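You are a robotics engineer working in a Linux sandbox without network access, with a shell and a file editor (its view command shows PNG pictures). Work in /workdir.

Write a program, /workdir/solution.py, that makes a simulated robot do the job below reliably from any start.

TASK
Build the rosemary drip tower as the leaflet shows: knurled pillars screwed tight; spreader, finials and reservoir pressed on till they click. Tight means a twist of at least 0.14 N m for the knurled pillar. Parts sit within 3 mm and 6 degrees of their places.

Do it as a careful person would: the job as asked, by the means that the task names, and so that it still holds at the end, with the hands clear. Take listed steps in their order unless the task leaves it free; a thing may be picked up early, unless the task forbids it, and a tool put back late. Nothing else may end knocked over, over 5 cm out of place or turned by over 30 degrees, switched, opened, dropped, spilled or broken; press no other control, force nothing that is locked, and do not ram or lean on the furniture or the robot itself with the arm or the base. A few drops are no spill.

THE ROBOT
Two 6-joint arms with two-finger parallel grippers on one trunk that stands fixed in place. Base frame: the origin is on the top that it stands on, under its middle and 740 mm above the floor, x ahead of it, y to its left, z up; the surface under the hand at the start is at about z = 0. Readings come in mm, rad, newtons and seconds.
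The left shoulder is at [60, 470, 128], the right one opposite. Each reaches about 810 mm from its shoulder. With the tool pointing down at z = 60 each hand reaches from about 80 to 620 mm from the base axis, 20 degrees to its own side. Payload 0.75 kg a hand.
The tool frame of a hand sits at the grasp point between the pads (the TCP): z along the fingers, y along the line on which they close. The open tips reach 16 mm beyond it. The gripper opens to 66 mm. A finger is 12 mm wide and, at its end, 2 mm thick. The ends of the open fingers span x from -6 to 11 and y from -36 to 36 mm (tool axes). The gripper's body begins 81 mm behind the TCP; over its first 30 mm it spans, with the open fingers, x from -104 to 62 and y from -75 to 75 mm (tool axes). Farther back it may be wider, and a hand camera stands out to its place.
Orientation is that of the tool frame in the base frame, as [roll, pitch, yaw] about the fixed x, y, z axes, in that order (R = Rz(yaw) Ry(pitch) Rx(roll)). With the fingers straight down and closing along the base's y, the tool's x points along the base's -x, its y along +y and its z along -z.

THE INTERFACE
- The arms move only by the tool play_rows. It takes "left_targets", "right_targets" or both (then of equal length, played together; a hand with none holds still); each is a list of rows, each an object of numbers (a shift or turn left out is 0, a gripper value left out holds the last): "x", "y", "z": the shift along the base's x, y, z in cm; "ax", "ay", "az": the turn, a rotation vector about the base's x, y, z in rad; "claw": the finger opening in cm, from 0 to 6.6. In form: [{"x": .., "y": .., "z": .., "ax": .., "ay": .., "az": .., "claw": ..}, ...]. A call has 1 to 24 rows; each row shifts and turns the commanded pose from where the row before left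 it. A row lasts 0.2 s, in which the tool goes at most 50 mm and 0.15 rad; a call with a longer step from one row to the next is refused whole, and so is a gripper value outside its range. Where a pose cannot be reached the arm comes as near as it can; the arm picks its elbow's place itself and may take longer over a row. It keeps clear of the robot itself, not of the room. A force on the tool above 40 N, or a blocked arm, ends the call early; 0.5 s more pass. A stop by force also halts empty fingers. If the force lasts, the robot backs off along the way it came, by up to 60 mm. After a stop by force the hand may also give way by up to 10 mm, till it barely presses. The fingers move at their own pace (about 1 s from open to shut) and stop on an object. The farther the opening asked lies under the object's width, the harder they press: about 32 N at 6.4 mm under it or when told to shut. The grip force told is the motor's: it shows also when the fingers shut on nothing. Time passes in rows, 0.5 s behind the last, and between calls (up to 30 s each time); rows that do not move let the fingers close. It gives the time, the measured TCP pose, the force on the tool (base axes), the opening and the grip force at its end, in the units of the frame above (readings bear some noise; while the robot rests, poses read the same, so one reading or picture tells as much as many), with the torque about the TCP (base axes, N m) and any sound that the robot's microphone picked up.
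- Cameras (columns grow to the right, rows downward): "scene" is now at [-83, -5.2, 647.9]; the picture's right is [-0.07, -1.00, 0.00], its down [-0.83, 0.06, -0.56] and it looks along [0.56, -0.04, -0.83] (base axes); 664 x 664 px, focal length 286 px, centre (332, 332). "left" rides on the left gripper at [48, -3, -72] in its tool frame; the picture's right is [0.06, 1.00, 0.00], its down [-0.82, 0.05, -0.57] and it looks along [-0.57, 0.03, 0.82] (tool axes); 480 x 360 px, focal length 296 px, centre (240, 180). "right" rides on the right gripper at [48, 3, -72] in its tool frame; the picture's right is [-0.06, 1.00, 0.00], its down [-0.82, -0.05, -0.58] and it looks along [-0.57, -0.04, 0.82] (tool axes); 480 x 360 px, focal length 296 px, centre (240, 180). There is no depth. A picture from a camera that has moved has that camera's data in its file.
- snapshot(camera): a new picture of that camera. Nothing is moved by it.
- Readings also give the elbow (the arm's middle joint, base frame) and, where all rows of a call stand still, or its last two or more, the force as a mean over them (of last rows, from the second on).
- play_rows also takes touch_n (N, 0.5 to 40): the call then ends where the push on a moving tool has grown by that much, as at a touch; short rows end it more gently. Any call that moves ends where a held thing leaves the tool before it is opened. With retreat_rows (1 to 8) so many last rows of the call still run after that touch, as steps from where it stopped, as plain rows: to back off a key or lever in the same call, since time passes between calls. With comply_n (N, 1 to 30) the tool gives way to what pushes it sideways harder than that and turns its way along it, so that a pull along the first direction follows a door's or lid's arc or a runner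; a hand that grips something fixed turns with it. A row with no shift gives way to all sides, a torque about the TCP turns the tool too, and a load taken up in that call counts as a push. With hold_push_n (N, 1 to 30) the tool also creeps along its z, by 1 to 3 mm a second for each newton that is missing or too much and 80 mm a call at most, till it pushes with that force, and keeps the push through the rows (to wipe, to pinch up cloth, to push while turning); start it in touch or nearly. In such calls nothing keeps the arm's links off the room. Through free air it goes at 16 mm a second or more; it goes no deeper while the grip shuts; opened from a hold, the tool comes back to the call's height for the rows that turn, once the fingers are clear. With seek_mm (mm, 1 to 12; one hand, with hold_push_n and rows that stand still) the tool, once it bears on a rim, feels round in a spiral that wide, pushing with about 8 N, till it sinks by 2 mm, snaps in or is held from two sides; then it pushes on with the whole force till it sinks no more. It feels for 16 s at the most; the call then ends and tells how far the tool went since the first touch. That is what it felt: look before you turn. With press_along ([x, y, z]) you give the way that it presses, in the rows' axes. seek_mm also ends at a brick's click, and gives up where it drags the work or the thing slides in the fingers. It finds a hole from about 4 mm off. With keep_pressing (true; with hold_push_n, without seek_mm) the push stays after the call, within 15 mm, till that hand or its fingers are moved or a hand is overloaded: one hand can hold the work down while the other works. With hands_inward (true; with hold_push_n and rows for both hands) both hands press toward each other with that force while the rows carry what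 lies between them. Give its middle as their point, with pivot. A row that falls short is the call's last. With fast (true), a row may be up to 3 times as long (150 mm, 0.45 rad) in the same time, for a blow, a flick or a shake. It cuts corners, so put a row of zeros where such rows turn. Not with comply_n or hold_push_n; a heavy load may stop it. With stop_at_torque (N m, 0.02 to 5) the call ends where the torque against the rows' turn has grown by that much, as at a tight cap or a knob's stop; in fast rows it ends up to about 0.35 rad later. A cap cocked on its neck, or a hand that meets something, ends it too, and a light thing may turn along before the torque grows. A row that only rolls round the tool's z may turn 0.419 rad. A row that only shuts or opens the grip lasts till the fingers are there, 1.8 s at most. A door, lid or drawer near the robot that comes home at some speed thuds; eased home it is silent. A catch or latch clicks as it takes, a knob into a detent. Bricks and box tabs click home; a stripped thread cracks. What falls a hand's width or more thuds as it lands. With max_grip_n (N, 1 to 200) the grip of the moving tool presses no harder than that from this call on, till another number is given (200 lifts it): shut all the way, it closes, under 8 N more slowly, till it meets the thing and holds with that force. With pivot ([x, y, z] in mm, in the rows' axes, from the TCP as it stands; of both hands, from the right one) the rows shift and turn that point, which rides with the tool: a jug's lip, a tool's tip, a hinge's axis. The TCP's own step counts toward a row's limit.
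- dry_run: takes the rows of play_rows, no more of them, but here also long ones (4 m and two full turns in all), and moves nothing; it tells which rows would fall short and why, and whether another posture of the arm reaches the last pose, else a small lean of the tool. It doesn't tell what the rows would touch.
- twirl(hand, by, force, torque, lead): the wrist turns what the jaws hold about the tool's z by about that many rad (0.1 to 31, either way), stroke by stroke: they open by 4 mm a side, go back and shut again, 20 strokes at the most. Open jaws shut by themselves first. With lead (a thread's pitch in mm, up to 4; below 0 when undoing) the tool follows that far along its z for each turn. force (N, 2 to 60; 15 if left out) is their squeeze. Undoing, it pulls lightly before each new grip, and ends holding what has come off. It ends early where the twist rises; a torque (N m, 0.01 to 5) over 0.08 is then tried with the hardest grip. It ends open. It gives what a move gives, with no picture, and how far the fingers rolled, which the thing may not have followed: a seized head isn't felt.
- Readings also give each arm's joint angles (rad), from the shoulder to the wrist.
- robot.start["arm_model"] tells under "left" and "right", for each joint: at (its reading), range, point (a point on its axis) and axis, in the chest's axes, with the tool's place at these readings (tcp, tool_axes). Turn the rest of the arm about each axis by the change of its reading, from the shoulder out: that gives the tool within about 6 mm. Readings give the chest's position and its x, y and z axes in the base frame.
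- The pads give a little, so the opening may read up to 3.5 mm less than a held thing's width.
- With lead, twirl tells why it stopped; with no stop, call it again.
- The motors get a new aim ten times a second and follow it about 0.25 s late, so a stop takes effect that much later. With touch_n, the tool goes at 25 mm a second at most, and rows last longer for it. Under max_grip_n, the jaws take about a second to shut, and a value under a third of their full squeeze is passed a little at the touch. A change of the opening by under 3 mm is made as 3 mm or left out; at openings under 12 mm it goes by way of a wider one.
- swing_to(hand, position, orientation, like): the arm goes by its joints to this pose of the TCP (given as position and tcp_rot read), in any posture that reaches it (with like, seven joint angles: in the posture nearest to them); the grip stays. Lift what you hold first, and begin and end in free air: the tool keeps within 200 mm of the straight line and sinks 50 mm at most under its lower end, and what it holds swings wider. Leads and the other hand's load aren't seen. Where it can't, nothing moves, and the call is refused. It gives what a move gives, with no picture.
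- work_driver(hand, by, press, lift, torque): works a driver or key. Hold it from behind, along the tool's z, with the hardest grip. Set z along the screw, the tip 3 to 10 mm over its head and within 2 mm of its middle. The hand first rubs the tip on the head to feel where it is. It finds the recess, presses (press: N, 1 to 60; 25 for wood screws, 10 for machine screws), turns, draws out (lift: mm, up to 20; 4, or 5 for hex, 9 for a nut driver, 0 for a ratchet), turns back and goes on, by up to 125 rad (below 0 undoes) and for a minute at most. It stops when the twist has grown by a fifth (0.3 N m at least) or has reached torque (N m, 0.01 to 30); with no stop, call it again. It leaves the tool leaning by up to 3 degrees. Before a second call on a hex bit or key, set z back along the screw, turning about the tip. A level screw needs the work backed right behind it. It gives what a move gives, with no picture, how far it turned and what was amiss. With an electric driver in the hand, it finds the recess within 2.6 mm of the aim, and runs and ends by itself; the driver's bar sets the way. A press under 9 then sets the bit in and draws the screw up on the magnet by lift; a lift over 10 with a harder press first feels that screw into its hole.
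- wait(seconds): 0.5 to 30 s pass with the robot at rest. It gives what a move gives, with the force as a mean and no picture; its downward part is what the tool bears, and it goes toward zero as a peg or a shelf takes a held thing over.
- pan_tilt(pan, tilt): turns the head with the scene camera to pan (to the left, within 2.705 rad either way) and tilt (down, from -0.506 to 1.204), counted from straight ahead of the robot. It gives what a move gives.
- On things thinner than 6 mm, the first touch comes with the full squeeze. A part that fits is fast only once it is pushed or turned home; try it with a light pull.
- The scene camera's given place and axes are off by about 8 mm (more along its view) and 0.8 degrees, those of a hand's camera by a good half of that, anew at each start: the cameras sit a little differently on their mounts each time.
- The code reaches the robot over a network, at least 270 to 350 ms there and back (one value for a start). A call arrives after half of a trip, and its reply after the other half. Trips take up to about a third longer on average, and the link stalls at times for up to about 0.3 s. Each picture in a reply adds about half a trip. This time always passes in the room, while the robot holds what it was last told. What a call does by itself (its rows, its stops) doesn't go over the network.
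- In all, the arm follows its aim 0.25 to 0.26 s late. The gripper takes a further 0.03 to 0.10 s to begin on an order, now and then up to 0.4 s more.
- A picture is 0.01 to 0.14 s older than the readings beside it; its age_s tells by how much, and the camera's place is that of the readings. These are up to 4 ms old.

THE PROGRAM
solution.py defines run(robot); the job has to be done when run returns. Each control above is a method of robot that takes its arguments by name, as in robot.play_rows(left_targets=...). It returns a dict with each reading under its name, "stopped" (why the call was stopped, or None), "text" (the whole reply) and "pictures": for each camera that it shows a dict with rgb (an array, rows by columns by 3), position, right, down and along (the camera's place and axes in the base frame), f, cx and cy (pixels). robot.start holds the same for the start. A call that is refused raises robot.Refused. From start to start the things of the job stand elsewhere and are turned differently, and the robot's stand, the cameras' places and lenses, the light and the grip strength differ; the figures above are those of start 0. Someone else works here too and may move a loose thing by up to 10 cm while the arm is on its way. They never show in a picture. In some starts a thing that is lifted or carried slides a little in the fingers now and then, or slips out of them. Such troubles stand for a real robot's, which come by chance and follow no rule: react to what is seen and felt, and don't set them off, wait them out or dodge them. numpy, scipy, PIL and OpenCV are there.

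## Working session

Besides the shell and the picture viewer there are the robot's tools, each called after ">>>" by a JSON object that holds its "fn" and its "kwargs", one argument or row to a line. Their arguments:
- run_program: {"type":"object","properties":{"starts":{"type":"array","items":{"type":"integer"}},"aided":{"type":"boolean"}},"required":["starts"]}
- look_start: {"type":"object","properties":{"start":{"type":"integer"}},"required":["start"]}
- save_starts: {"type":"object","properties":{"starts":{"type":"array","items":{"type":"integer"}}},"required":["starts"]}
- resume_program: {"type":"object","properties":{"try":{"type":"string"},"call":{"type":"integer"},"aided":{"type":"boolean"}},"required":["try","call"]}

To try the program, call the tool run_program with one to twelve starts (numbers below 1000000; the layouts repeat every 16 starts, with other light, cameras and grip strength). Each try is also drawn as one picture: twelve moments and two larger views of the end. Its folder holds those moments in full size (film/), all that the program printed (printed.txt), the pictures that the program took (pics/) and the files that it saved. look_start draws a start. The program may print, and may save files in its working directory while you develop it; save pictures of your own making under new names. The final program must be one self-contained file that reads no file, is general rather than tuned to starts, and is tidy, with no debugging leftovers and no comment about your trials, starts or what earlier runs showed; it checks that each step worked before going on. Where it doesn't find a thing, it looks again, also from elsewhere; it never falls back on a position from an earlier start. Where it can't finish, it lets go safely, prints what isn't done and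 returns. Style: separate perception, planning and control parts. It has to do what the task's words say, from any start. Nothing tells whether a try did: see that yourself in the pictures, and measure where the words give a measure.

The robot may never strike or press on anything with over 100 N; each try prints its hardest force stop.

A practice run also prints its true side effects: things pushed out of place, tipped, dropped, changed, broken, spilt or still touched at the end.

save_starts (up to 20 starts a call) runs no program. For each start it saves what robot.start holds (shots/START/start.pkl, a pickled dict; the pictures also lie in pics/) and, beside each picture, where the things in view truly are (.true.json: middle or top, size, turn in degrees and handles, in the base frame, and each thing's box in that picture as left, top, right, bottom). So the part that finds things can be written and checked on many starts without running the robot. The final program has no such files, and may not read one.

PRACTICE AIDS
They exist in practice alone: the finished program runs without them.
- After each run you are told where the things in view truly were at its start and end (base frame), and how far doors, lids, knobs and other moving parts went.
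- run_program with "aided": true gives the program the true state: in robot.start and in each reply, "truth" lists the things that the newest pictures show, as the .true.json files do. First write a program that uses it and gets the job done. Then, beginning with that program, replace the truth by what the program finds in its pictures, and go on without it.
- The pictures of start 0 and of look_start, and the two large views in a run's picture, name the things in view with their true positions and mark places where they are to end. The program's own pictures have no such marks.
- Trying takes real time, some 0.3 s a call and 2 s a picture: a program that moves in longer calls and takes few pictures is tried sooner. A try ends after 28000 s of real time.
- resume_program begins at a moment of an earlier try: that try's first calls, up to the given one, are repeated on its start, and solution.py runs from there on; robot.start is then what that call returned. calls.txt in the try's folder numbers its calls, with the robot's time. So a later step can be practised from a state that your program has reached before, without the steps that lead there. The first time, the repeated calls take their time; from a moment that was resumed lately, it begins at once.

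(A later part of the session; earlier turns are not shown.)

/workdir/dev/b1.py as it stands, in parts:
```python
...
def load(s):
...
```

```bash
cd /workdir && cat src/f_find.py src/g_sight.py
```

```text
# ======================================================================================
# Perception: finding things whose place is not known
# ======================================================================================

MAP_CORNER, MAP_CELL, MAP_SIZE = np.array([-80.0, -680]), 4.0, (200, 340)
CAMERA_DOUBT = covariance(0.8, 0.8, 0.005, 0.005)


@dataclass
class Sighting:
    kind: str
    pose: np.ndarray
    spread: np.ndarray = None
    support: float = 0.0

    @property
    def middle(self):
        return apply(self.pose, SHAPES[self.kind].middle)


def unexplained(world, picture):
    """The pixels that show neither the fingers nor a known thing in its own paint."""
    free = np.float32(picture.covered == 0)
    for body in world.present():
        for solid, points in zip(body.shape.solids, (apply(body.pose, s.corners) for s in body.shape.solids)):
            if solid.paint != "beech" and picture.depth(points).min() > 20:
                hull = cv2.convexHull(picture.project(points).round().astype(np.int32))
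                (left, top), (right, bottom) = np.clip([hull[:, 0].min(0) - 2, hull[:, 0].max(0) + 3], 0, picture.size)
                if right > left and bottom > top:
                    inside = cv2.fillConvexPoly(np.zeros((bottom - top, right - left), np.uint8), hull - [left, top], 1)
                    own = cv2.dilate(inside, None) & (likeness(picture.rgb[top:bottom, left:right], solid.paint) > 0.1)
                    free[top:bottom, left:right] *= 1 - own
    return free


def paint_map(world, pictures, paint, heights):
    """How well the pictures agree that the paint is at these heights above each cell of the table."""
    total, count = 0, 0.3
    rows, columns = np.ogrid[:MAP_SIZE[0], :MAP_SIZE[1]]
    for picture in pictures:
        seen = unexplained(world, picture)
        layers = np.dstack([likeness(picture.rgb, paint) * seen, seen])
        lens = np.array([[picture.focal, 0, picture.centre[0]], [0, picture.focal, picture.centre[1]], [0, 0, 1]])
        flat = 0
        for height in heights:
            plane = picture.pose[:3, :3].T @ np.c_[MAP_CELL * np.eye(3)[:, [1, 0]], [*MAP_CORNER, height] - picture.eye]
            flat = flat + cv2.warpPerspective(layers, lens @ plane, MAP_SIZE[::-1],
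                                              flags=cv2.WARP_INVERSE_MAP | cv2.INTER_LINEAR)
        depth = np.float32(plane[2, 0] * columns + plane[2, 1] * rows + plane[2, 2])
        weight = (depth > 40) * (300 / np.maximum(depth, 300)) ** 2 / len(heights)
        total, count = total + flat[..., 0] * weight, count + flat[..., 1] * weight
    return total / count


def likely_places(world, pictures, kind, floor):
    """Where blobs of the kind's paint and size lie, the clearest first, each with its heading."""
    solid = SHAPES[kind].solids[0]
    bulk = solid.corners[solid.corners[:, 0] > 0.8 * solid.high[0], 2]
    paint = paint_map(world, pictures, solid.paint, floor + bulk.min() + np.ptp(bulk) * np.array([0.15, 0.5, 0.9]))
    size = min(solid.high[1] * 1.5, solid.high[0]) / MAP_CELL
    blobs = cv2.GaussianBlur(paint, (0, 0), size / 2) - cv2.GaussianBlur(paint, (0, 0), 1.5 * size)
    peaks = np.argwhere((blobs == ndimage.maximum_filter(blobs, int(2 * size) + 3)) & (blobs > 0.04))
    for cell in sorted(peaks, key=lambda cell: -blobs[tuple(cell)]):
        cell, heading = (cell, 0) if SHAPES[kind].round else best_box(paint, cell, solid.high[:2] / MAP_CELL)
        spot = pose((*(MAP_CORNER + MAP_CELL * cell), floor), rot_z(heading))
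        if not any(clashes(Sighting(kind, spot), body) for body in world.present()):
            yield spot


def best_box(paint, cell, half):
    """The middle and heading of the box, over the given cell, that the paint fills best."""
    reach = int(np.hypot(*half)) + 4
    patch = cv2.getRectSubPix(paint.astype(np.float32), (4 * reach + 1,) * 2, cell[::-1].astype(float))
    offsets = np.moveaxis(np.mgrid[-reach:reach + 1, -reach:reach + 1], 0, -1)
    fits = []
    for heading in np.arange(0, np.pi, 3 * DEG):
        beyond = (abs(offsets @ rot_z(heading)[:2, :2]) - half).max(2)
        fill = cv2.matchTemplate(patch, np.float32(np.clip(-beyond, -1, 1) * (beyond < 3)), cv2.TM_CCORR) * (beyond < 0)
        fits.append((fill.max(), cell + offsets.reshape(-1, 2)[fill.argmax()], heading))
    return max(fits, key=lambda fit: fit[0])[1:]


@functools.cache
def toppled_poses(kind):
    """The poses, with the middle above the origin, in which a round part can rest other than upright."""
    shape = SHAPES[kind]
    if not shape.round:
        return []
    section = np.vstack([solid.outline * [sign, 1] for solid in shape.solids for sign in (1, -1)]) - [0, shape.middle[2]]
    hull = cv2.convexHull(section.astype(np.float32))[:, 0].astype(float)
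    poses = []
    for a, b in zip(hull, np.roll(hull, -1, 0)):
        outward, upward = unit(b - a)[::-1] * [1, -1]
        lying = pose(UP * (a @ [outward, upward]), rot_y(np.arctan2(outward, -upward))) @ pose(-shape.middle)
        if outward > 0.1 and np.linalg.norm(b - a) > max(11, shape.radius):
            poses += [pose(R=rot_z(heading)) @ lying for heading in np.arange(0, 360, 30) * DEG]
        elif upward > 0.999 and np.linalg.norm(b - a) > 0.4 * shape.height and kind not in REVERSIBLE:
            poses.append(lying)
    return poses


def best_views(world, pictures, middle, reach, most=3):
    """The pictures that show a place best and from different sides, each with its screens."""
    probes = middle + np.r_[np.eye(3), -np.eye(3)[:2], [UP / 2]] * 0.55 * reach
    rated = []
    for picture in pictures:
        clear = picture.shows(picture.project(probes))
        if clear.mean() > 0.6:
            screens = world.screens(picture, middle, reach)
            for shape, T in screens:
                clear &= ~shape.hides(apply(inverse(T), probes), apply(inverse(T), picture.eye), 0)
            rated.append([clear.mean() ** 3 / np.linalg.norm(picture.eye - middle), picture, screens])
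    chosen = []
    while rated and len(chosen) < most:
        rated.sort(key=lambda view: view[0])
        rating, picture, screens = rated.pop()
        if chosen and rating < 1 / 900:
            break
        chosen.append((picture, screens))
        for view in rated:
            view[0] *= min(1, 0.6 + np.linalg.norm(unit(view[1].eye - middle) - unit(picture.eye - middle)))
    return chosen


def weigh(views, kind, T, spread):
    """Refines a guessed pose with each view in turn and tells how well they all support the result."""
    shape = SHAPES[kind]
    M = lever(np.eye(3), -T[:3, :3] @ shape.middle)
    spread, misses = M @ spread @ M.T, 0
    for picture, screens in views:
        match = match_shape(picture, shape, T, spread + CAMERA_DOUBT, screens)
        if match and match.support > 0.33:
            gain = spread @ np.linalg.inv(np.eye(6) + match.information @ (spread + CAMERA_DOUBT))
            T = nudged(T, gain @ (match.pull + match.information @ difference(match.pose, T)))
            spread = spread - gain @ match.information @ spread
        elif (misses := misses + 1) == min(2, len(views)):
            return Sighting(kind, T, spread)
    matches = [m for picture, screens in views if (m := match_shape(picture, shape, T, CAMERA_DOUBT / 2, screens))]
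    weights = [m.support * m.share for m in matches]
    return Sighting(kind, T, spread, np.dot(weights, [m.support for m in matches]) / max(sum(weights), 0.45))


def sighting_at(world, pictures, kind, spot, toppled):
    """The pose of a kind near a spot that the pictures support best; upright counts as likelier."""
    shape = SHAPES[kind]
    views = best_views(world, pictures, apply(spot, shape.middle), shape.reach)
    upright = weigh(views, kind, spot, covariance(6, 4, 0.002, 0.05 * (not shape.round)))
    others = []
    if 0.4 < upright.support < 0.82:
        others.append(weigh(views, kind, upright.pose, covariance(3, 4, 0.3, 0.05)))
    if toppled and upright.support < 0.75:
        rough = [weigh(views[:1], kind, spot @ T, covariance(8, 2, 0.02, 0.2)) for T in toppled_poses(kind)]
        rough.sort(key=lambda sighting: -sighting.support)
        others += [weigh(views, kind, guess.pose, covariance(3, 4, 0.08, 0.15)) for guess in rough[:4] if guess.support]
    return max([upright, *others], key=lambda sighting: sighting.support + 0.05 * (sighting is upright))


def clashes(a, b):
    """Whether two things would fill the same room."""
    if b.kind in HOLDERS:
        return False
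    middle, shape = apply(inverse(b.pose), a.middle), SHAPES[b.kind]
    if shape.round and shape.radius < 40:
        return np.hypot(*middle[:2]) < shape.radius + 6 and -4 < middle[2] < shape.height + 2
    return shape.distance(middle) < 1


# ======================================================================================
# Perception: keeping the world in step with the pictures
# ======================================================================================

SEEN, UNSEEN = 0.52, 0.36
SEARCH_ORDER = ("dark shelf", "pale shelf", "plain pillar", "plain pillar", "knurled pillar", "knurled pillar",
                "stopper", "nozzle", "basket", "reservoir", "chamber", "beaker", "saucer", "lid", "ring",
                "finial", "finial", "spreader", "filter")
# Where the parts stand in their holders.
HOLDER_PLACES = {"board": [("plain pillar", 75, -70), ("plain pillar", 0, -70),
                           ("knurled pillar", 75, 0), ("knurled pillar", 75, 70)],
                 "rack": [("nozzle", 0, 0), ("stopper", 60, 0)],
                 "rails": [("dark shelf", 0, 0), ("pale shelf", 0, 76)]}


class Sight:
    def __init__(self, robot, world):
        self.robot, self.world = robot, world
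        self.wood = dict.fromkeys((*SIDES, "scene"), WOOD)
        self.mounts = {side: [] for side in SIDES}
        self.head = world.add("head", Picture(robot.start["pictures"]["scene"], WOOD).pose, covariance(9, 9, 0.015, 0.015))
        self.head.mount = np.eye(4)
        world.add("pole", np.eye(4), 0)
        for side in SIDES:
            world.add("arm stand", pose(SHOULDER[side] * [1, 1, 0]), 0)

    def take(self, camera):
        shot = self.robot.snapshot(camera=camera)["pictures"][camera]
        self.wood[camera] = wood_colour(shot["rgb"], self.wood[camera])
        picture = Picture(shot, self.wood[camera])
        picture.holder = self.world.hands.get(camera, self.head)
        if camera in SIDES:
            self.note_fingers(picture, picture.holder)
        picture.pose = picture.holder.pose @ picture.holder.mount
        return picture

    def note_fingers(self, picture, hand):
        """The first pictures of the open fingers tell how the camera sits on the hand."""
        picture.q, mounts = hand.q, self.mounts[hand.side]
        if len(mounts) < 9 and (match := match_fingers(picture, forward(hand.side, hand.q), hand.opening)):
            mounts.append(inverse(match.pose) @ picture.pose)
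            hand.mount = nudged(mounts[0], np.median([difference(mount, mounts[0]) for mount in mounts], 0))
        picture.pose = hand.mount
        for finger in finger_points(FINGER_COVER, hand.opening):
            picture.cover(finger)

    def match(self, picture, body, slack=0):
        picture.pose = picture.holder.pose @ picture.holder.mount
        M = lever(np.eye(3), body.pose[:3, 3] - body.middle)
        spread = self.world.doubt(body, picture.holder) + M @ (slack + np.zeros((6, 6))) @ M.T
        return match_shape(picture, body.shape, body.pose, spread,
                           self.world.screens(picture, body.middle, body.shape.reach, body))

    def track(self, picture, body, slack=None):
        """Learns from the body's match. Given a slack, it also tries whether the body has moved by that much."""
        match = self.match(picture, body)
        if match and slack is not None:
            moved = self.match(picture, body, slack)
            if moved and moved.share > 0.35 and moved.support > max(SEEN, match.support + 0.1):
                self.world.loosen(body, slack, pose(body.middle))
                match = moved
        if match and match.support > SEEN - 0.1 * match.share and match.count >= 20:
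            self.world.learn_match(body, picture.holder, match)
            picture.pose = picture.holder.pose @ picture.holder.mount
        return match

    def in_view(self, picture, farthest):
        """The kit's parts that may show in a picture, those that look largest first."""
        rated = []
        for body in self.world.present():
            depth = picture.depth(body.middle)
            size = picture.focal * body.shape.reach / depth
            inside = np.all(abs(picture.project(body.middle) - picture.centre) < picture.size / 2 + size / 2)
            if body.kind in (*SEARCH_ORDER, "base") and 30 < depth < farthest and inside:
                rated.append((size, body))
        return [body for _, body in sorted(rated, key=lambda pair: -pair[0])]

    def review(self, pictures, bodies=None):
        """Learns from pictures that were taken earlier."""
        now = {hand: hand.q for hand in self.world.hands.values()}
        for picture in pictures:
            if picture.holder in now:
                self.world.move_hand(picture.holder, picture.q)
            picture.pose = picture.holder.pose @ picture.holder.mount
            for body in self.in_view(picture, 520 if picture.holder in now else 1000):
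                if bodies is None or body in bodies:
                    self.track(picture, body)
        for hand, q in now.items():
            self.world.move_hand(hand, q)

    def find(self, pictures, kind, floor=None, toppled=False):
        """The sightings of a kind at places that no known thing takes, the best first."""
        floor = HOLDER_HEIGHTS.get(kind, 2) if floor is None else floor
        spots = itertools.islice(likely_places(self.world, pictures, kind, floor), 8)
        found = [sighting_at(self.world, pictures, kind, spot, toppled) for spot in spots]
        return sorted((s for s in found if not any(clashes(s, body) for body in self.world.present())),
                      key=lambda sighting: -sighting.support)

    def find_base(self, picture):
        found = self.find([picture], "base", 0)
        if found and found[0].support > UNSEEN:
            T = found[0].pose
            return self.world.add("base", pose(T[:3, 3] * [1, 1, 0], rot_z(heading_of(T[:, 0]))), covariance(12, 0, 0, 0.03))

    def find_leaflet(self, picture):
        """The leaflet is the sheet of paper nearest to straight ahead; its lower edge rests on the table."""
        paper = cv2.morphologyEx(np.uint8(likeness(picture.rgb, "paper") > 0.5), cv2.MORPH_CLOSE, np.ones((3, 3)))
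        paper = cv2.morphologyEx(np.uint8(ndimage.binary_fill_holes(paper)), cv2.MORPH_OPEN, np.ones((25, 25)))
        feet = []
        for contour in cv2.findContours(paper, cv2.RETR_EXTERNAL, cv2.CHAIN_APPROX_NONE)[0]:
            middle = picture.on_level(contour[:, 0].mean(0), 135)
            if cv2.contourArea(contour) > 4000 and middle[0] > 300:
                feet.append((middle[0] - 78, middle[1], 0))
        if feet:
            T = pose(min(feet, key=lambda foot: abs(foot[1])), rot_y(30 * DEG))
            match = match_shape(picture, SHAPES["leaflet"], T, covariance(25, 1, 0.01, 0.02))
            return self.world.add("leaflet", match.pose if match else T, covariance(12, 1, 0.01, 0.02))

    def add_holders(self):
        """Puts each holder under those of its parts that have been found."""
        for holder, places in HOLDER_PLACES.items():
            pairs = [(np.array([x, y, 0]), body.pose[:3, 3] * [1, 1, 0])
                     for kind, x, y in places for body in self.world.all_of(kind)]
            guesses = [pose(there, rot_z(heading_of(yonder - there) - heading_of(b - a))) @ pose(-a)
                       for (a, there), (b, yonder) in itertools.combinations(pairs, 2)
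                       if flat_distance(a, b) > 1 and abs(flat_distance(a, b) - flat_distance(there, yonder)) < 6]
            if guesses and not self.world.all_of(holder):
                self.world.add(holder, min(guesses, key=lambda T: sum(min(flat_distance(apply(T, a), there), 10)
                                                                      for a, there in pairs)), 0)

    def take_stock(self, pictures):
        """Adds all parts to the world; those that no picture shows well count as lost."""
        missed = []
        for kinds in (SEARCH_ORDER[:8], SEARCH_ORDER[8:]):
            new = []
            for kind in kinds:
                found = self.find(pictures, kind)
                if found and found[0].support > SEEN:
                    new.append(self.world.add(kind, found[0].pose, prior_of(found[0])))
                else:
                    missed.append(kind)
            self.review(pictures, new)
            self.add_holders()
        for kind in missed:
            self.world.add(kind, np.eye(4), 0).lost = True


def prior_of(sighting):
    level = tilt_of(sighting.pose) < 0.01
    return covariance(3, 3, 0.002 if level else 0.08, 0 if level and SHAPES[sighting.kind].round else 0.08)
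```

```bash
cd /workdir && cat dev/lib.py dev/b9.py dev/ctl0.py dev/e7.py dev/base.py
```

```text
import os; os.environ['OPENBLAS_NUM_THREADS']='1'
import sys,pickle,glob,time
for f in sorted(glob.glob('/workdir/src/*.py')): exec(compile(open(f).read(),f,'exec'))
np.set_printoptions(precision=2,suppress=True,linewidth=190)
NAMES={'tower base':'base','drip saucer':'saucer','herb chamber':'chamber','stem filter':'filter','rosemary basket':'basket','drip nozzle':'nozzle','sealing ring':'ring','reservoir lid':'lid','vent stopper':'stopper','spreader disc':'spreader'}
def readpose(o,side):
    r,p,y=o[side+'_tcp_rot']; return pose(o[side+'_position'],rot_z(y)@rot_y(p)@rot_x(r))
def truepose(t): return pose([*t['centre'][:2],t['foot_top_z'][0]],rot_z(t['yaw']*DEG))
def draw(pic,items,size=None,pad=10,sc=2,crop=True,screens=()):
    U=[Outline.of(pic,sh,T,[i for i in [*items,*screens] if i[1] is not T]).pixels for sh,T in items]; U=np.vstack(U) if U else np.zeros((0,2))
    lo,hi=(np.maximum(U.min(0)-pad,0).astype(int),(U.max(0)+pad).astype(int)) if crop and len(U) else (np.zeros(2,int),pic.size)
    im=pic.rgb[:,:,::-1].copy(); im[(cv2.morphologyEx(pic.covered,cv2.MORPH_GRADIENT,np.ones((2,2)))>0)]=(255,200,0); im=im[lo[1]:hi[1],lo[0]:hi[0]]
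    if size: sc=size/max(im.shape[:2])
    im=cv2.resize(im,None,fx=sc,fy=sc,interpolation=cv2.INTER_CUBIC)
    for p in (U-lo+.5)*sc-.5: cv2.circle(im,(int(p[0]*8),int(p[1]*8)),6,(255,0,255),-1,cv2.LINE_AA,3)
    return im[::-1,::-1].copy() if pic.size[0]==480 else im
def mont(ims,cols,out='/tmp/m.jpg',labels=None):
    h=max(i.shape[0] for i in ims); w=max(i.shape[1] for i in ims)
    M=np.zeros(((len(ims)+cols-1)//cols*h,cols*w,3),np.uint8)
    for k,i in enumerate(ims):
        M[k//cols*h:k//cols*h+i.shape[0],k%cols*w:k%cols*w+i.shape[1]]=i
        if labels: cv2.putText(M,labels[k],(k%cols*w+3,k//cols*h+13),0,.45,(0,255,255),1)
    cv2.imwrite(out,M)
from lib import *
class Fake:
    def __init__(s,L): s.start=L[0]['read']
    def snapshot(s,camera): return {'pictures':{camera:s.e['pic']}}
def survey(s):
    L=pickle.load(open(f'/workdir/runs/012_start{s}/log.pkl','rb')); R=Fake(L); W=World(); S=Sight(R,W); R.e=L[1]; sc=S.take('scene'); base=S.find_base(sc); lf=S.find_leaflet(sc); V=[];C=[]
    for e in L[2:-1]:
        R.e=e; h=W.hands[e['side']]; W.move_hand(h,joints_for(h.side,readpose(e['read'],h.side))); (C if e['tag']=='cal' else V).append(S.take(h.side))
    S.review(C+V+[sc]); S.track(sc,lf); S.take_stock(C+V+[sc]); return L,W,S,C+V+[sc]
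if __name__=='__main__':
  for s in map(int,sys.argv[1:]):
    t0=time.time(); L,W,S,P=survey(s); out=[]
    for b in W.bodies:
        if b.lost:
            f=S.find(P,b.kind,2,True); out.append('LOST '+b.kind+str([(round(g.support,2),g.middle.round().tolist(),round(tilt_of(g.pose)/DEG)) for g in f[:2]]).replace('np.float64',''))
    E=[]
    for t in L[0]['read']['truth']:
        B=[b for b in W.all_of(NAMES.get(t['name'],t['name'])) if not b.lost]
        if B:
            b=min(B,key=lambda b:np.linalg.norm(b.middle-t['centre'])); d=b.middle-t['centre']; E.append(d-(W.all_of('base')[0].middle-L[0]['read']['truth'][0]['centre']))
            if np.linalg.norm(E[-1])>4 or abs(d[2])>1.5 or abs(tilt_of(b.pose)/DEG-t['tilt'])>4: out.append(f'{b.kind}{E[-1]} tilt {tilt_of(b.pose)/DEG:.0f}/{t["tilt"]}')
    print(s,round(time.time()-t0),np.median(abs(np.array(E)),0),'leaf',W.all_of('leaflet')[0].pose[:3,3].round(),[k for k in HOLDERS if not W.all_of(k)],[(b.kind,b.middle.round().tolist(),round(tilt_of(b.pose)/DEG)) for b in W.present() if b.kind in('spreader','reservoir','finial')],*out)
    pickle.dump(W,open(f'/tmp/w{s}.pkl','wb'))
import pickle
np.set_printoptions(precision=1,suppress=True,linewidth=170)
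BAND=np.array([1,9,4,1.5,2,.5])/1000
LOG=[]
class A0:
    def __init__(s,robot,side):
        s.r=robot; s.side=side; s.slack=np.zeros(6); s.take(robot.start); x=np.array(CAL[side]); s.dq=x[:6]; s.G=nudged(np.eye(4),x[6:])
    def take(s,o):
        s.o=o; r,p,y=o[s.side+'_tcp_rot']; s.q=joints_for(s.side,pose(o[s.side+'_position'],rot_z(y)@rot_y(p)@rot_x(r)))
        ex=[(k,v) for k,v in o.items() if v is not None and not k.startswith(('left_','right_','chest','head','clock','text','pictures','truth','left joints','right joints','arm_model'))]
        if ex: print('  !',ex)
        return o
    def g(s,k): return np.array(s.o[s.side+'_'+k])
    def tool(s): return forward(s.side,s.q+s.dq)@s.G
    def ik(s,T): return joints_for(s.side,T@inverse(s.G))-s.dq
    def play(s,qs,clip=True,**kw):
        T=forward(s.side,s.q+s.slack); rows=[]
        for q in qs:
            N=forward(s.side,q); d=difference(N,T); T=N; rows.append(dict(zip('x y z ax ay az'.split(),d*[.1,.1,.1,1,1,1])))
        for k in range(0,len(rows),24): s.take(s.r.play_rows(**{s.side+'_targets':rows[k:k+24]},**kw))
        s.slack=qs[-1]-s.q
        if clip: s.slack=np.clip(s.slack,-BAND,BAND)
    def go(s,T,line=False,step=25,clip=True):
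        q=s.ik(T); T0=s.tool(); d=difference(T,T0); n=int(max(np.linalg.norm(d[:3])/step,np.abs(q-s.q).sum()/.13 if not line else np.linalg.norm(d[3:])/.1))+1
        qs=[s.ik(nudged(T0,d*k/n)) if line else s.q+(q-s.q)*k/n for k in range(n+1)]
        s.play([b+BAND*np.clip((b-a)/.002,-1,1) for a,b in zip(qs,qs[1:])],clip)
    def fine(s,T,tol=.4,n=5):
        es=[]
        for k in range(n):
            d=difference(T,s.tool()); es.append(np.hypot(*d[:2]))
            if es[-1]<tol and abs(d[2])<1.5: break
            if es[-1]>2.5 or abs(d[2])>1.5 or np.linalg.norm(d[3:])>.02: s.go(T); continue
            F=link_frames(s.side,s.q); J=jacobian(F,F[-1][:3,3]); dq=np.zeros(6); dq[3:5]=np.linalg.solve(J[:2,3:5],d[:2])
            s.play([s.q+dq+BAND*np.clip(dq/.001,-1,1)])
        print('fine',np.array(es),difference(T,s.tool())[:3])
    def step(s,d,w=(0,0,0),n=1,**kw):
        s.take(s.r.play_rows(**{s.side+'_targets':[dict(zip('x y z ax ay az'.split(),np.r_[np.array(d)/10,w]/n))]*n},**kw))
    def down(s,T,hs,tol=.5):
        es=[]
        for h in hs:
            d=difference(raised(T,h),s.tool()); es.append(np.hypot(*d[:2])); s.step(d[:3]*[.8,.8,1],d[3:]*.7,int(abs(d[2])/5)+1)
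        for k in range(5):
            d=difference(raised(T,h),s.tool()); es.append(np.hypot(*d[:2]))
            if es[-1]<tol: break
            s.step(d[:3]*[.9,.9,0])
        print('down',np.array(es),d[:3],d[3:]/DEG)
    def push(s,T,F,n=12,dz=2.5):
        f0=s.g('wrist_force')[2]; out=[]
        for k in range(n):
            d=difference(T,s.tool()); s.step([d[0]*.5,d[1]*.5,-dz]); d=difference(s.tool(),T); f=s.g('wrist_force')[2]-f0; out.append('(%.1f %.1f %.1f|%.0f)'%(*d[:3],f))
            if f>F: break
        print('push',*out)
    def claw(s,w,**kw):
        a=s.q+s.slack; s.take(s.r.play_rows(**{s.side+'_targets':[dict(claw=w/10)]},**kw)); s.slack=a-s.q; print('claw',s.g('width'),s.g('grasp_force'))
    def say(s,t=''): print(t,s.tool()[:3,3],'F',s.g('wrist_force'),'slack',s.slack*1000,'w',s.g('width'))
    def snap(s,tag,name=None,cam=None):
        o=s.r.snapshot(camera=cam or s.side); LOG.append(dict(tag=tag,side=s.side,pic=o['pictures'][cam or s.side],read=s.o,truth=o['truth']))
        for t in o['truth']:
            if name and t['name'].startswith(name): print('   ',tag,t['name'],t['centre'],t['yaw'],t['tilt'],t['foot_top_z'],t['size'])
def dump(): pickle.dump(LOG,open('log.pkl','wb'))
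def at(side,p,slant=0,turn=0,deep=12):
    p=np.array(p,float); return pose(p,hand_axes(bearing(side,p)+turn,slant))@pose([-2.6,0,-deep])
import time,os
def run(robot):
    t0=time.process_time(); print('cpus',os.cpu_count(),os.getcwd(),os.path.exists('/workdir/NOTES.md'))
    L=A0(robot,'left'); R=A0(robot,'right')
    b=np.array([t['centre'] for t in robot.start['truth'] if t['name']=='tower base'][0]); b[2]=20
    LOG.append(dict(tag='start',read=robot.start))
    L.go(at('left',[300,470,280])); R.go(at('right',[300,-470,280])); L.snap('scene',cam='scene')
    for A,sg in ((L,-1),(R,1)):
        S=SHOULDER[A.side]
        def polar(be,r,z,sl,turn=0):
            be=sg*be*DEG; A.go(pose([S[0]+r*np.cos(be),S[1]+r*np.sin(be),z],hand_axes(be+sg*turn*DEG,sl*DEG))); A.snap('survey')
        for be in (-15,22,60,97): polar(be,260,200,-25)
        for turn,sl,dist in ((0,-10,300),(50,5,230),(-50,5,230),(0,32,270),(15,0,170)):
            Rm=hand_axes(bearing(A.side,b)+sg*turn*DEG,sl*DEG)
            for k in range(12):
                T=pose(b,Rm)@pose(-np.array([47.5,0,-72])-np.array([-.574,0,.818])*dist)
                T[2,3]=max(T[2,3],150 if dist>200 else 90)
                if within_limits(joints_for(A.side,T),.05): break
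                Rm=Rm@rot_y(-.05)
            if dist<200: T[2,3]=125
            A.go(T); A.snap('cal')
        for be in (82,62,42,22,2,-16): polar(be,390,210,-10)
        A.go(at(A.side,[300,S[1],280]))
    P=[]
    for A,sl in ((L,.65),(R,.2)):
        T=at(A.side,b,sl,0,16); A.claw(0); A.go(raised(T,150)); A.down(T,[60,25,15],tol=3); f0=A.g('wrist_force')[2]
        for k in range(26):
            A.step([0,0,-2.5]); P.append((A.side,'down',A.o))
            if A.g('wrist_force')[2]-f0>22: break
        A.step([0,0,40],n=4); A.go(raised(T,170)); A.go(at(A.side,[300,SHOULDER[A.side][1],280]))
    LOG.append(dict(tag='press',data=P)); dump(); print('cpu',time.process_time()-t0)
import numpy as np, pickle, cv2
from scipy.spatial.transform import Rotation as Ro
np.set_printoptions(precision=2,suppress=True,linewidth=170)
def rot(rpy): return Ro.from_euler('xyz', rpy).as_matrix()
def Rz(a): c,s=np.cos(a),np.sin(a); return np.array([[c,-s,0],[s,c,0],[0,0,1.]])
def Ry(a): c,s=np.cos(a),np.sin(a); return np.array([[c,0,s],[0,1,0],[-s,0,c]])
def Rx(a): c,s=np.cos(a),np.sin(a); return np.array([[1,0,0],[0,c,-s],[0,s,c]])
def rv(w): return Ro.from_rotvec(w).as_matrix()
def lg(R): return Ro.from_matrix(R).as_rotvec()
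def wrap(a): return (a+np.pi)%(2*np.pi)-np.pi
SH={'left':np.array([60,470,128.]),'right':np.array([60,-470,128.])}
SG={'left':-1,'right':1}
UP=np.array([59.55,0,300.]); FORE=300.; HAND=199.7
DOWN=np.diag([-1.,1,-1])
def fk(side,q):
    s=SG[side]; R=Rz(s*q[0])@Ry(q[1]); p=SH[side]+R@UP
    R=R@Ry(q[3]); p=p+R[:,2]*FORE
    R=R@Rz(s*q[4])@Ry(q[5])@Rz(s*q[6])
    return p+R[:,2]*HAND,R
def ik(side,p,R):
    s=SG[side]; w=p-R[:,2]*HAND-SH[side]
    a=np.arctan2(w[1],w[0]); r=np.hypot(w[0],w[1]); d=np.linalg.norm(w); L=np.linalg.norm(UP); o=np.arctan2(UP[0],UP[2])
    c=(d*d-L*L-FORE**2)/(2*L*FORE)
    if abs(c)>0.995: return None
    e=np.arccos(c); q2=np.arctan2(r,w[2])-np.arctan2(FORE*np.sin(e),L+FORE*c)-o; q4=e+o
    M=(Rz(a)@Ry(q2+q4)).T@R
    q6=np.arccos(np.clip(M[2,2],-1,1)); q5=np.arctan2(M[1,2],M[0,2]); q7=np.arctan2(M[2,1],-M[2,0])
    q=np.array([s*a,q2,0,q4,s*q5,q6,s*q7])
    if not(-1.8<q2<1.21 and q4<3.0 and q6<2.18 and abs(q7)<3.03 and abs(q5)<3): return None
    return q
def ori(head,tilt=0.,roll=0.):
    return Rz(head)@Ry(-tilt)@DOWN@Rz(roll)
def bearing(side,p): return np.arctan2(p[1]-SH[side][1],p[0]-SH[side][0])
LOG=[]
class Arm:
    def __init__(s, robot, side):
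        s.r=robot; s.side=side; s.o=robot.start
        s.p=np.array(robot.start[side+'_position'],float); s.R=rot(robot.start[side+'_tcp_rot'])
    def g(s,k): return np.array(s.o[s.side+'_'+k])
    def rows(s,rows,**kw):
        s.o=s.r.play_rows(**{s.side+'_targets':rows},**kw); return s.o
    def move(s,p,R=None,step=35,claw=None,say=True,**kw):
        p=np.array(p,float); R=s.R if R is None else R
        d=p-s.p; w=lg(R@s.R.T)
        n=int(max(1,np.ceil(np.linalg.norm(d)/step),np.ceil(np.linalg.norm(w)/0.12)))
        row=dict(x=d[0]/n/10,y=d[1]/n/10,z=d[2]/n/10,ax=w[0]/n,ay=w[1]/n,az=w[2]/n)
        if claw is not None: row['claw']=claw/10
        while n>0:
            k=min(n,24); n-=k
            o=s.rows([row]*k,**kw)
            if o['stopped']: break
        s.p=p; s.R=R
        if say: s.say()
        return o
    def say(s,t=''):
        print(t,s.side,'cmd',s.p,'err',s.g('position')-s.p,np.degrees(lg(rot(s.g('tcp_rot'))@s.R.T)),'F',s.g('wrist_force'),'w',s.g('width'),s.g('grasp_force'),s.o['stopped'],[(k,v) for k,v in s.o.items() if not k.startswith(('left_','right_','chest','head','clock','text','pictures','stopped','truth','left joints','right joints'))])
    def go(s,p,R,say=False):
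        p=np.array(p,float)
        q0=ik(s.side,s.p,s.R); q1=ik(s.side,p,R)
        if q0 is None: q0=s.g('joint angles')
        if q1 is None: print('unreachable',s.side,p); return False
        for n in range(1,200):
            P=[fk(s.side,q0+(q1-q0)*k/n) for k in range(n+1)]; P[0]=(s.p,s.R)
            st=[(b[0]-a[0],lg(b[1]@a[1].T)) for a,b in zip(P,P[1:])]
            if all(np.linalg.norm(d)<40 and np.linalg.norm(w)<0.14 for d,w in st): break
        rows=[dict(x=d[0]/10,y=d[1]/10,z=d[2]/10,ax=w[0],ay=w[1],az=w[2]) for d,w in st]
        for k in range(0,n,24): s.rows(rows[k:k+24])
        s.p=p; s.R=R
        if say or s.o['stopped'] or np.linalg.norm(s.g('position')-s.p)>15: s.say()
        return True
    def snap(s,tag,cam=None):
        cam=cam or s.side
        o=s.r.snapshot(camera=cam)
        LOG.append(dict(tag=tag,side=s.side,cam=cam,pic=o['pictures'][cam],read={k:v for k,v in s.o.items() if k not in('pictures','text')},truth=o.get('truth'),cmd=(s.p,s.R)))
        return LOG[-1]
def dump(): pickle.dump(LOG,open('log.pkl','wb'))
IDX=[0,1,3,4,5,6]
def jac(side,q):
    p,R=fk(side,q); J=[]
    for i in IDX:
        d=np.array(q,float); d[i]+=1e-5; p2,R2=fk(side,d); J.append(np.r_[(p2-p)/1e-5,lg(R2@R.T)/1e-5])
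    return np.array(J).T
```

```bash
cd /workdir && ls; ls runs; ls start0/pics; ls runs/012_start0; ls /tmp/*.pkl; ls runs/003_start0/pics | head -50
```

```text
dev
pics
runs
shots
solution.py
src
start0
002_start0
003_start0
004_start0
004_start10
005_start0
006_start0
007_start3
008_start0
009_start0
010_start0
011_start0
012_start0
012_start1
012_start10
012_start11
012_start12
012_start14
012_start15
012_start2
012_start4
012_start5
012_start7
012_start9
000_left.json
000_left.png
000_right.json
000_right.png
000_scene.json
000_scene.png
calls.txt
film
film.png
log.pkl
pics
printed.txt
solution.py
/tmp/cal.pkl
/tmp/h0.pkl
/tmp/h1.pkl
/tmp/h10.pkl
/tmp/h11.pkl
/tmp/h12.pkl
/tmp/h14.pkl
/tmp/h15.pkl
/tmp/h2.pkl
/tmp/h4.pkl
/tmp/h5.pkl
/tmp/h7.pkl
/tmp/h9.pkl
/tmp/mount.pkl
/tmp/parts.pkl
/tmp/poses.pkl
/tmp/v0.pkl
/tmp/v1.pkl
/tmp/v10.pkl
/tmp/v11.pkl
/tmp/v12.pkl
/tmp/v14.pkl
/tmp/v15.pkl
/tmp/v2.pkl
/tmp/v4.pkl
/tmp/v5.pkl
/tmp/v7.pkl
/tmp/v9.pkl
/tmp/w0.pkl
/tmp/w1.pkl
/tmp/w10.pkl
/tmp/w11.pkl
/tmp/w12.pkl
/tmp/w14.pkl
/tmp/w15.pkl
/tmp/w2.pkl
/tmp/w4.pkl
/tmp/w5.pkl
/tmp/w7.pkl
/tmp/w9.pkl
000_left.json
000_left.png
000_right.json
000_right.png
000_scene.json
000_scene.png
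006_right.json
006_right.png
012_right.json
012_right.png
017_right.json
017_right.png
022_right.json
022_right.png
027_right.json
027_right.png
032_right.json
032_right.png
037_right.json
037_right.png
042_right.json
042_right.png
047_right.json
047_right.png
052_right.json
052_right.png
057_right.json
057_right.png
062_right.json
062_right.png
067_right.json
067_right.png
072_right.json
072_right.png
077_right.json
077_right.png
082_right.json
082_right.png
087_right.json
087_right.png
091_right.json
091_right.png
096_right.json
096_right.png
101_right.json
101_right.png
107_left.json
107_left.png
112_left.json
112_left.png
```

View /workdir/start0/pics/000_scene.png

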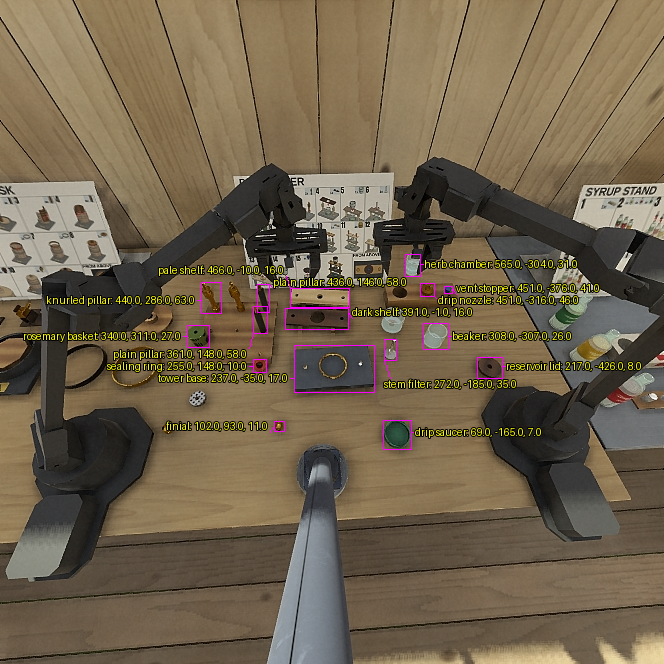

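```bash
cd /workdir && ls runs/002_start0/pics runs/003_start0/pics | tr '\n' ' '; python3 -c "
import pickle
L=pickle.load(open('runs/003_start0/log.pkl','rb'))
print([(i,e['tag']) for i,e in enumerate(L)])
"; cat dev/lm.py; ls pics | head
```

```text
runs/002_start0/pics: 000_left.json 000_left.png 000_right.json 000_right.png 000_scene.json 000_scene.png 004_scene.json 004_scene.png 006_right.json 006_right.png 008_right.json 008_right.png 011_right.json 011_right.png 013_right.json 013_right.png 016_right.json 016_right.png 018_right.json 018_right.png 022_left.json 022_left.png 024_left.json 024_left.png 027_left.json 027_left.png 029_left.json 029_left.png  runs/003_start0/pics: 000_left.json 000_left.png 000_right.json 000_right.png 000_scene.json 000_scene.png 006_right.json 006_right.png 012_right.json 012_right.png 017_right.json 017_right.png 022_right.json 022_right.png 027_right.json 027_right.png 032_right.json 032_right.png 037_right.json 037_right.png 042_right.json 042_right.png 047_right.json 047_right.png 052_right.json 052_right.png 057_right.json 057_right.png 062_right.json 062_right.png 067_right.json 067_right.png 072_right.json 072_right.png 077_right.json 077_right.png 082_right.json 082_right.png 087_right.json 087_right.png 091_right.json 091_right.png 096_right.json 096_right.png 101_right.json 101_right.png 107_left.json 107_left.png 112_left.json 112_left.png 117_left.json 117_left.png 122_left.json 122_left.png 126_left.json 126_left.png 131_left.json 131_left.png 136_left.json 136_left.png 140_left.json 140_left.png 145_left.json 145_left.png 149_left.json 149_left.png 154_left.json 154_left.png 158_left.json 158_left.png 163_left.json 163_left.png 167_left.json 167_left.png 172_left.json 172_left.png 175_scene.json 175_scene.png [(0, 'saucer0'),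 (1, 'saucer1'), (2, 'lid0'), (3, 'lid1'), (4, 'beaker0'), (5, 'beaker1'), (6, 'filter0'), (7, 'filter1'), (8, 'reserv0'), (9, 'reserv1'), (10, 'nozzle0'), (11, 'nozzle1'), (12, 'stopper0'), (13, 'stopper1'), (14, 'chamber0'), (15, 'chamber1'), (16, 'base0'), (17, 'base1'), (18, 'stud0'), (19, 'stud1'), (20, 'finial0'), (21, 'finial1'), (22, 'spreader0'), (23, 'spreader1'), (24, 'ring0'), (25, 'ring1'), (26, 'basket0'), (27, 'basket1'), (28, 'knurled0'), (29, 'knurled1'), (30, 'plain0'), (31, 'plain1'), (32, 'dark0'), (33, 'baseL0'), (34, 'baseL1'), (35, 'scene')]
import sys,cv2,numpy as np,pickle
# lm.py log out cols scale crop(x0,y0,x1,y1 after rot180) tags...
L=pickle.load(open(sys.argv[1],'rb')); out=sys.argv[2]; cols=int(sys.argv[3]); sc=float(sys.argv[4]); x0,y0,x1,y1=map(int,sys.argv[5].split(','))
tags=sys.argv[6:]
ims=[]
for e in L:
    if tags and not any(e['tag'].startswith(t) for t in tags): continue
    im=e['pic']['rgb'][::-1,::-1,::-1][y0:y1,x0:x1].copy()
    im=cv2.resize(im,None,fx=sc,fy=sc,interpolation=cv2.INTER_CUBIC if sc>1 else cv2.INTER_AREA)
    cv2.putText(im,e['tag'],(3,14),0,0.5,(0,255,255),1); ims.append(im)
h=max(i.shape[0] for i in ims); w=max(i.shape[1] for i in ims)
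M=np.zeros(((len(ims)+cols-1)//cols*h,cols*w,3),np.uint8)
for k,i in enumerate(ims): M[k//cols*h:k//cols*h+i.shape[0],k%cols*w:k%cols*w+i.shape[1]]=i
cv2.imwrite(out,M)
```

```bash
cd /workdir && python3 dev/lm.py runs/003_start0/log.pkl /tmp/m.jpg 5 0.9 90,40,390,300 saucer1 lid1 beaker1 filter1 reserv1 nozzle1 stopper1 chamber1 finial1 spreader1 ring1 basket1 knurled1 plain1 dark0; python3 - <<'E'
import cv2,glob,numpy as np
fs=sorted(glob.glob('/workdir/runs/002_start0/pics/0[0-9][0-9]_[lr]*.png'))[2:]
ims=[cv2.resize(cv2.imread(f)[::-1,::-1],None,fx=.5,fy=.5) for f in fs]
cv2.imwrite('/tmp/m2.jpg',np.vstack([np.hstack(ims[:5]),np.hstack(ims[5:10])])); print(fs)
E
```

```text
['/workdir/runs/002_start0/pics/006_right.png', '/workdir/runs/002_start0/pics/008_right.png', '/workdir/runs/002_start0/pics/011_right.png', '/workdir/runs/002_start0/pics/013_right.png', '/workdir/runs/002_start0/pics/016_right.png', '/workdir/runs/002_start0/pics/018_right.png', '/workdir/runs/002_start0/pics/022_left.png', '/workdir/runs/002_start0/pics/024_left.png', '/workdir/runs/002_start0/pics/027_left.png', '/workdir/runs/002_start0/pics/029_left.png']
```

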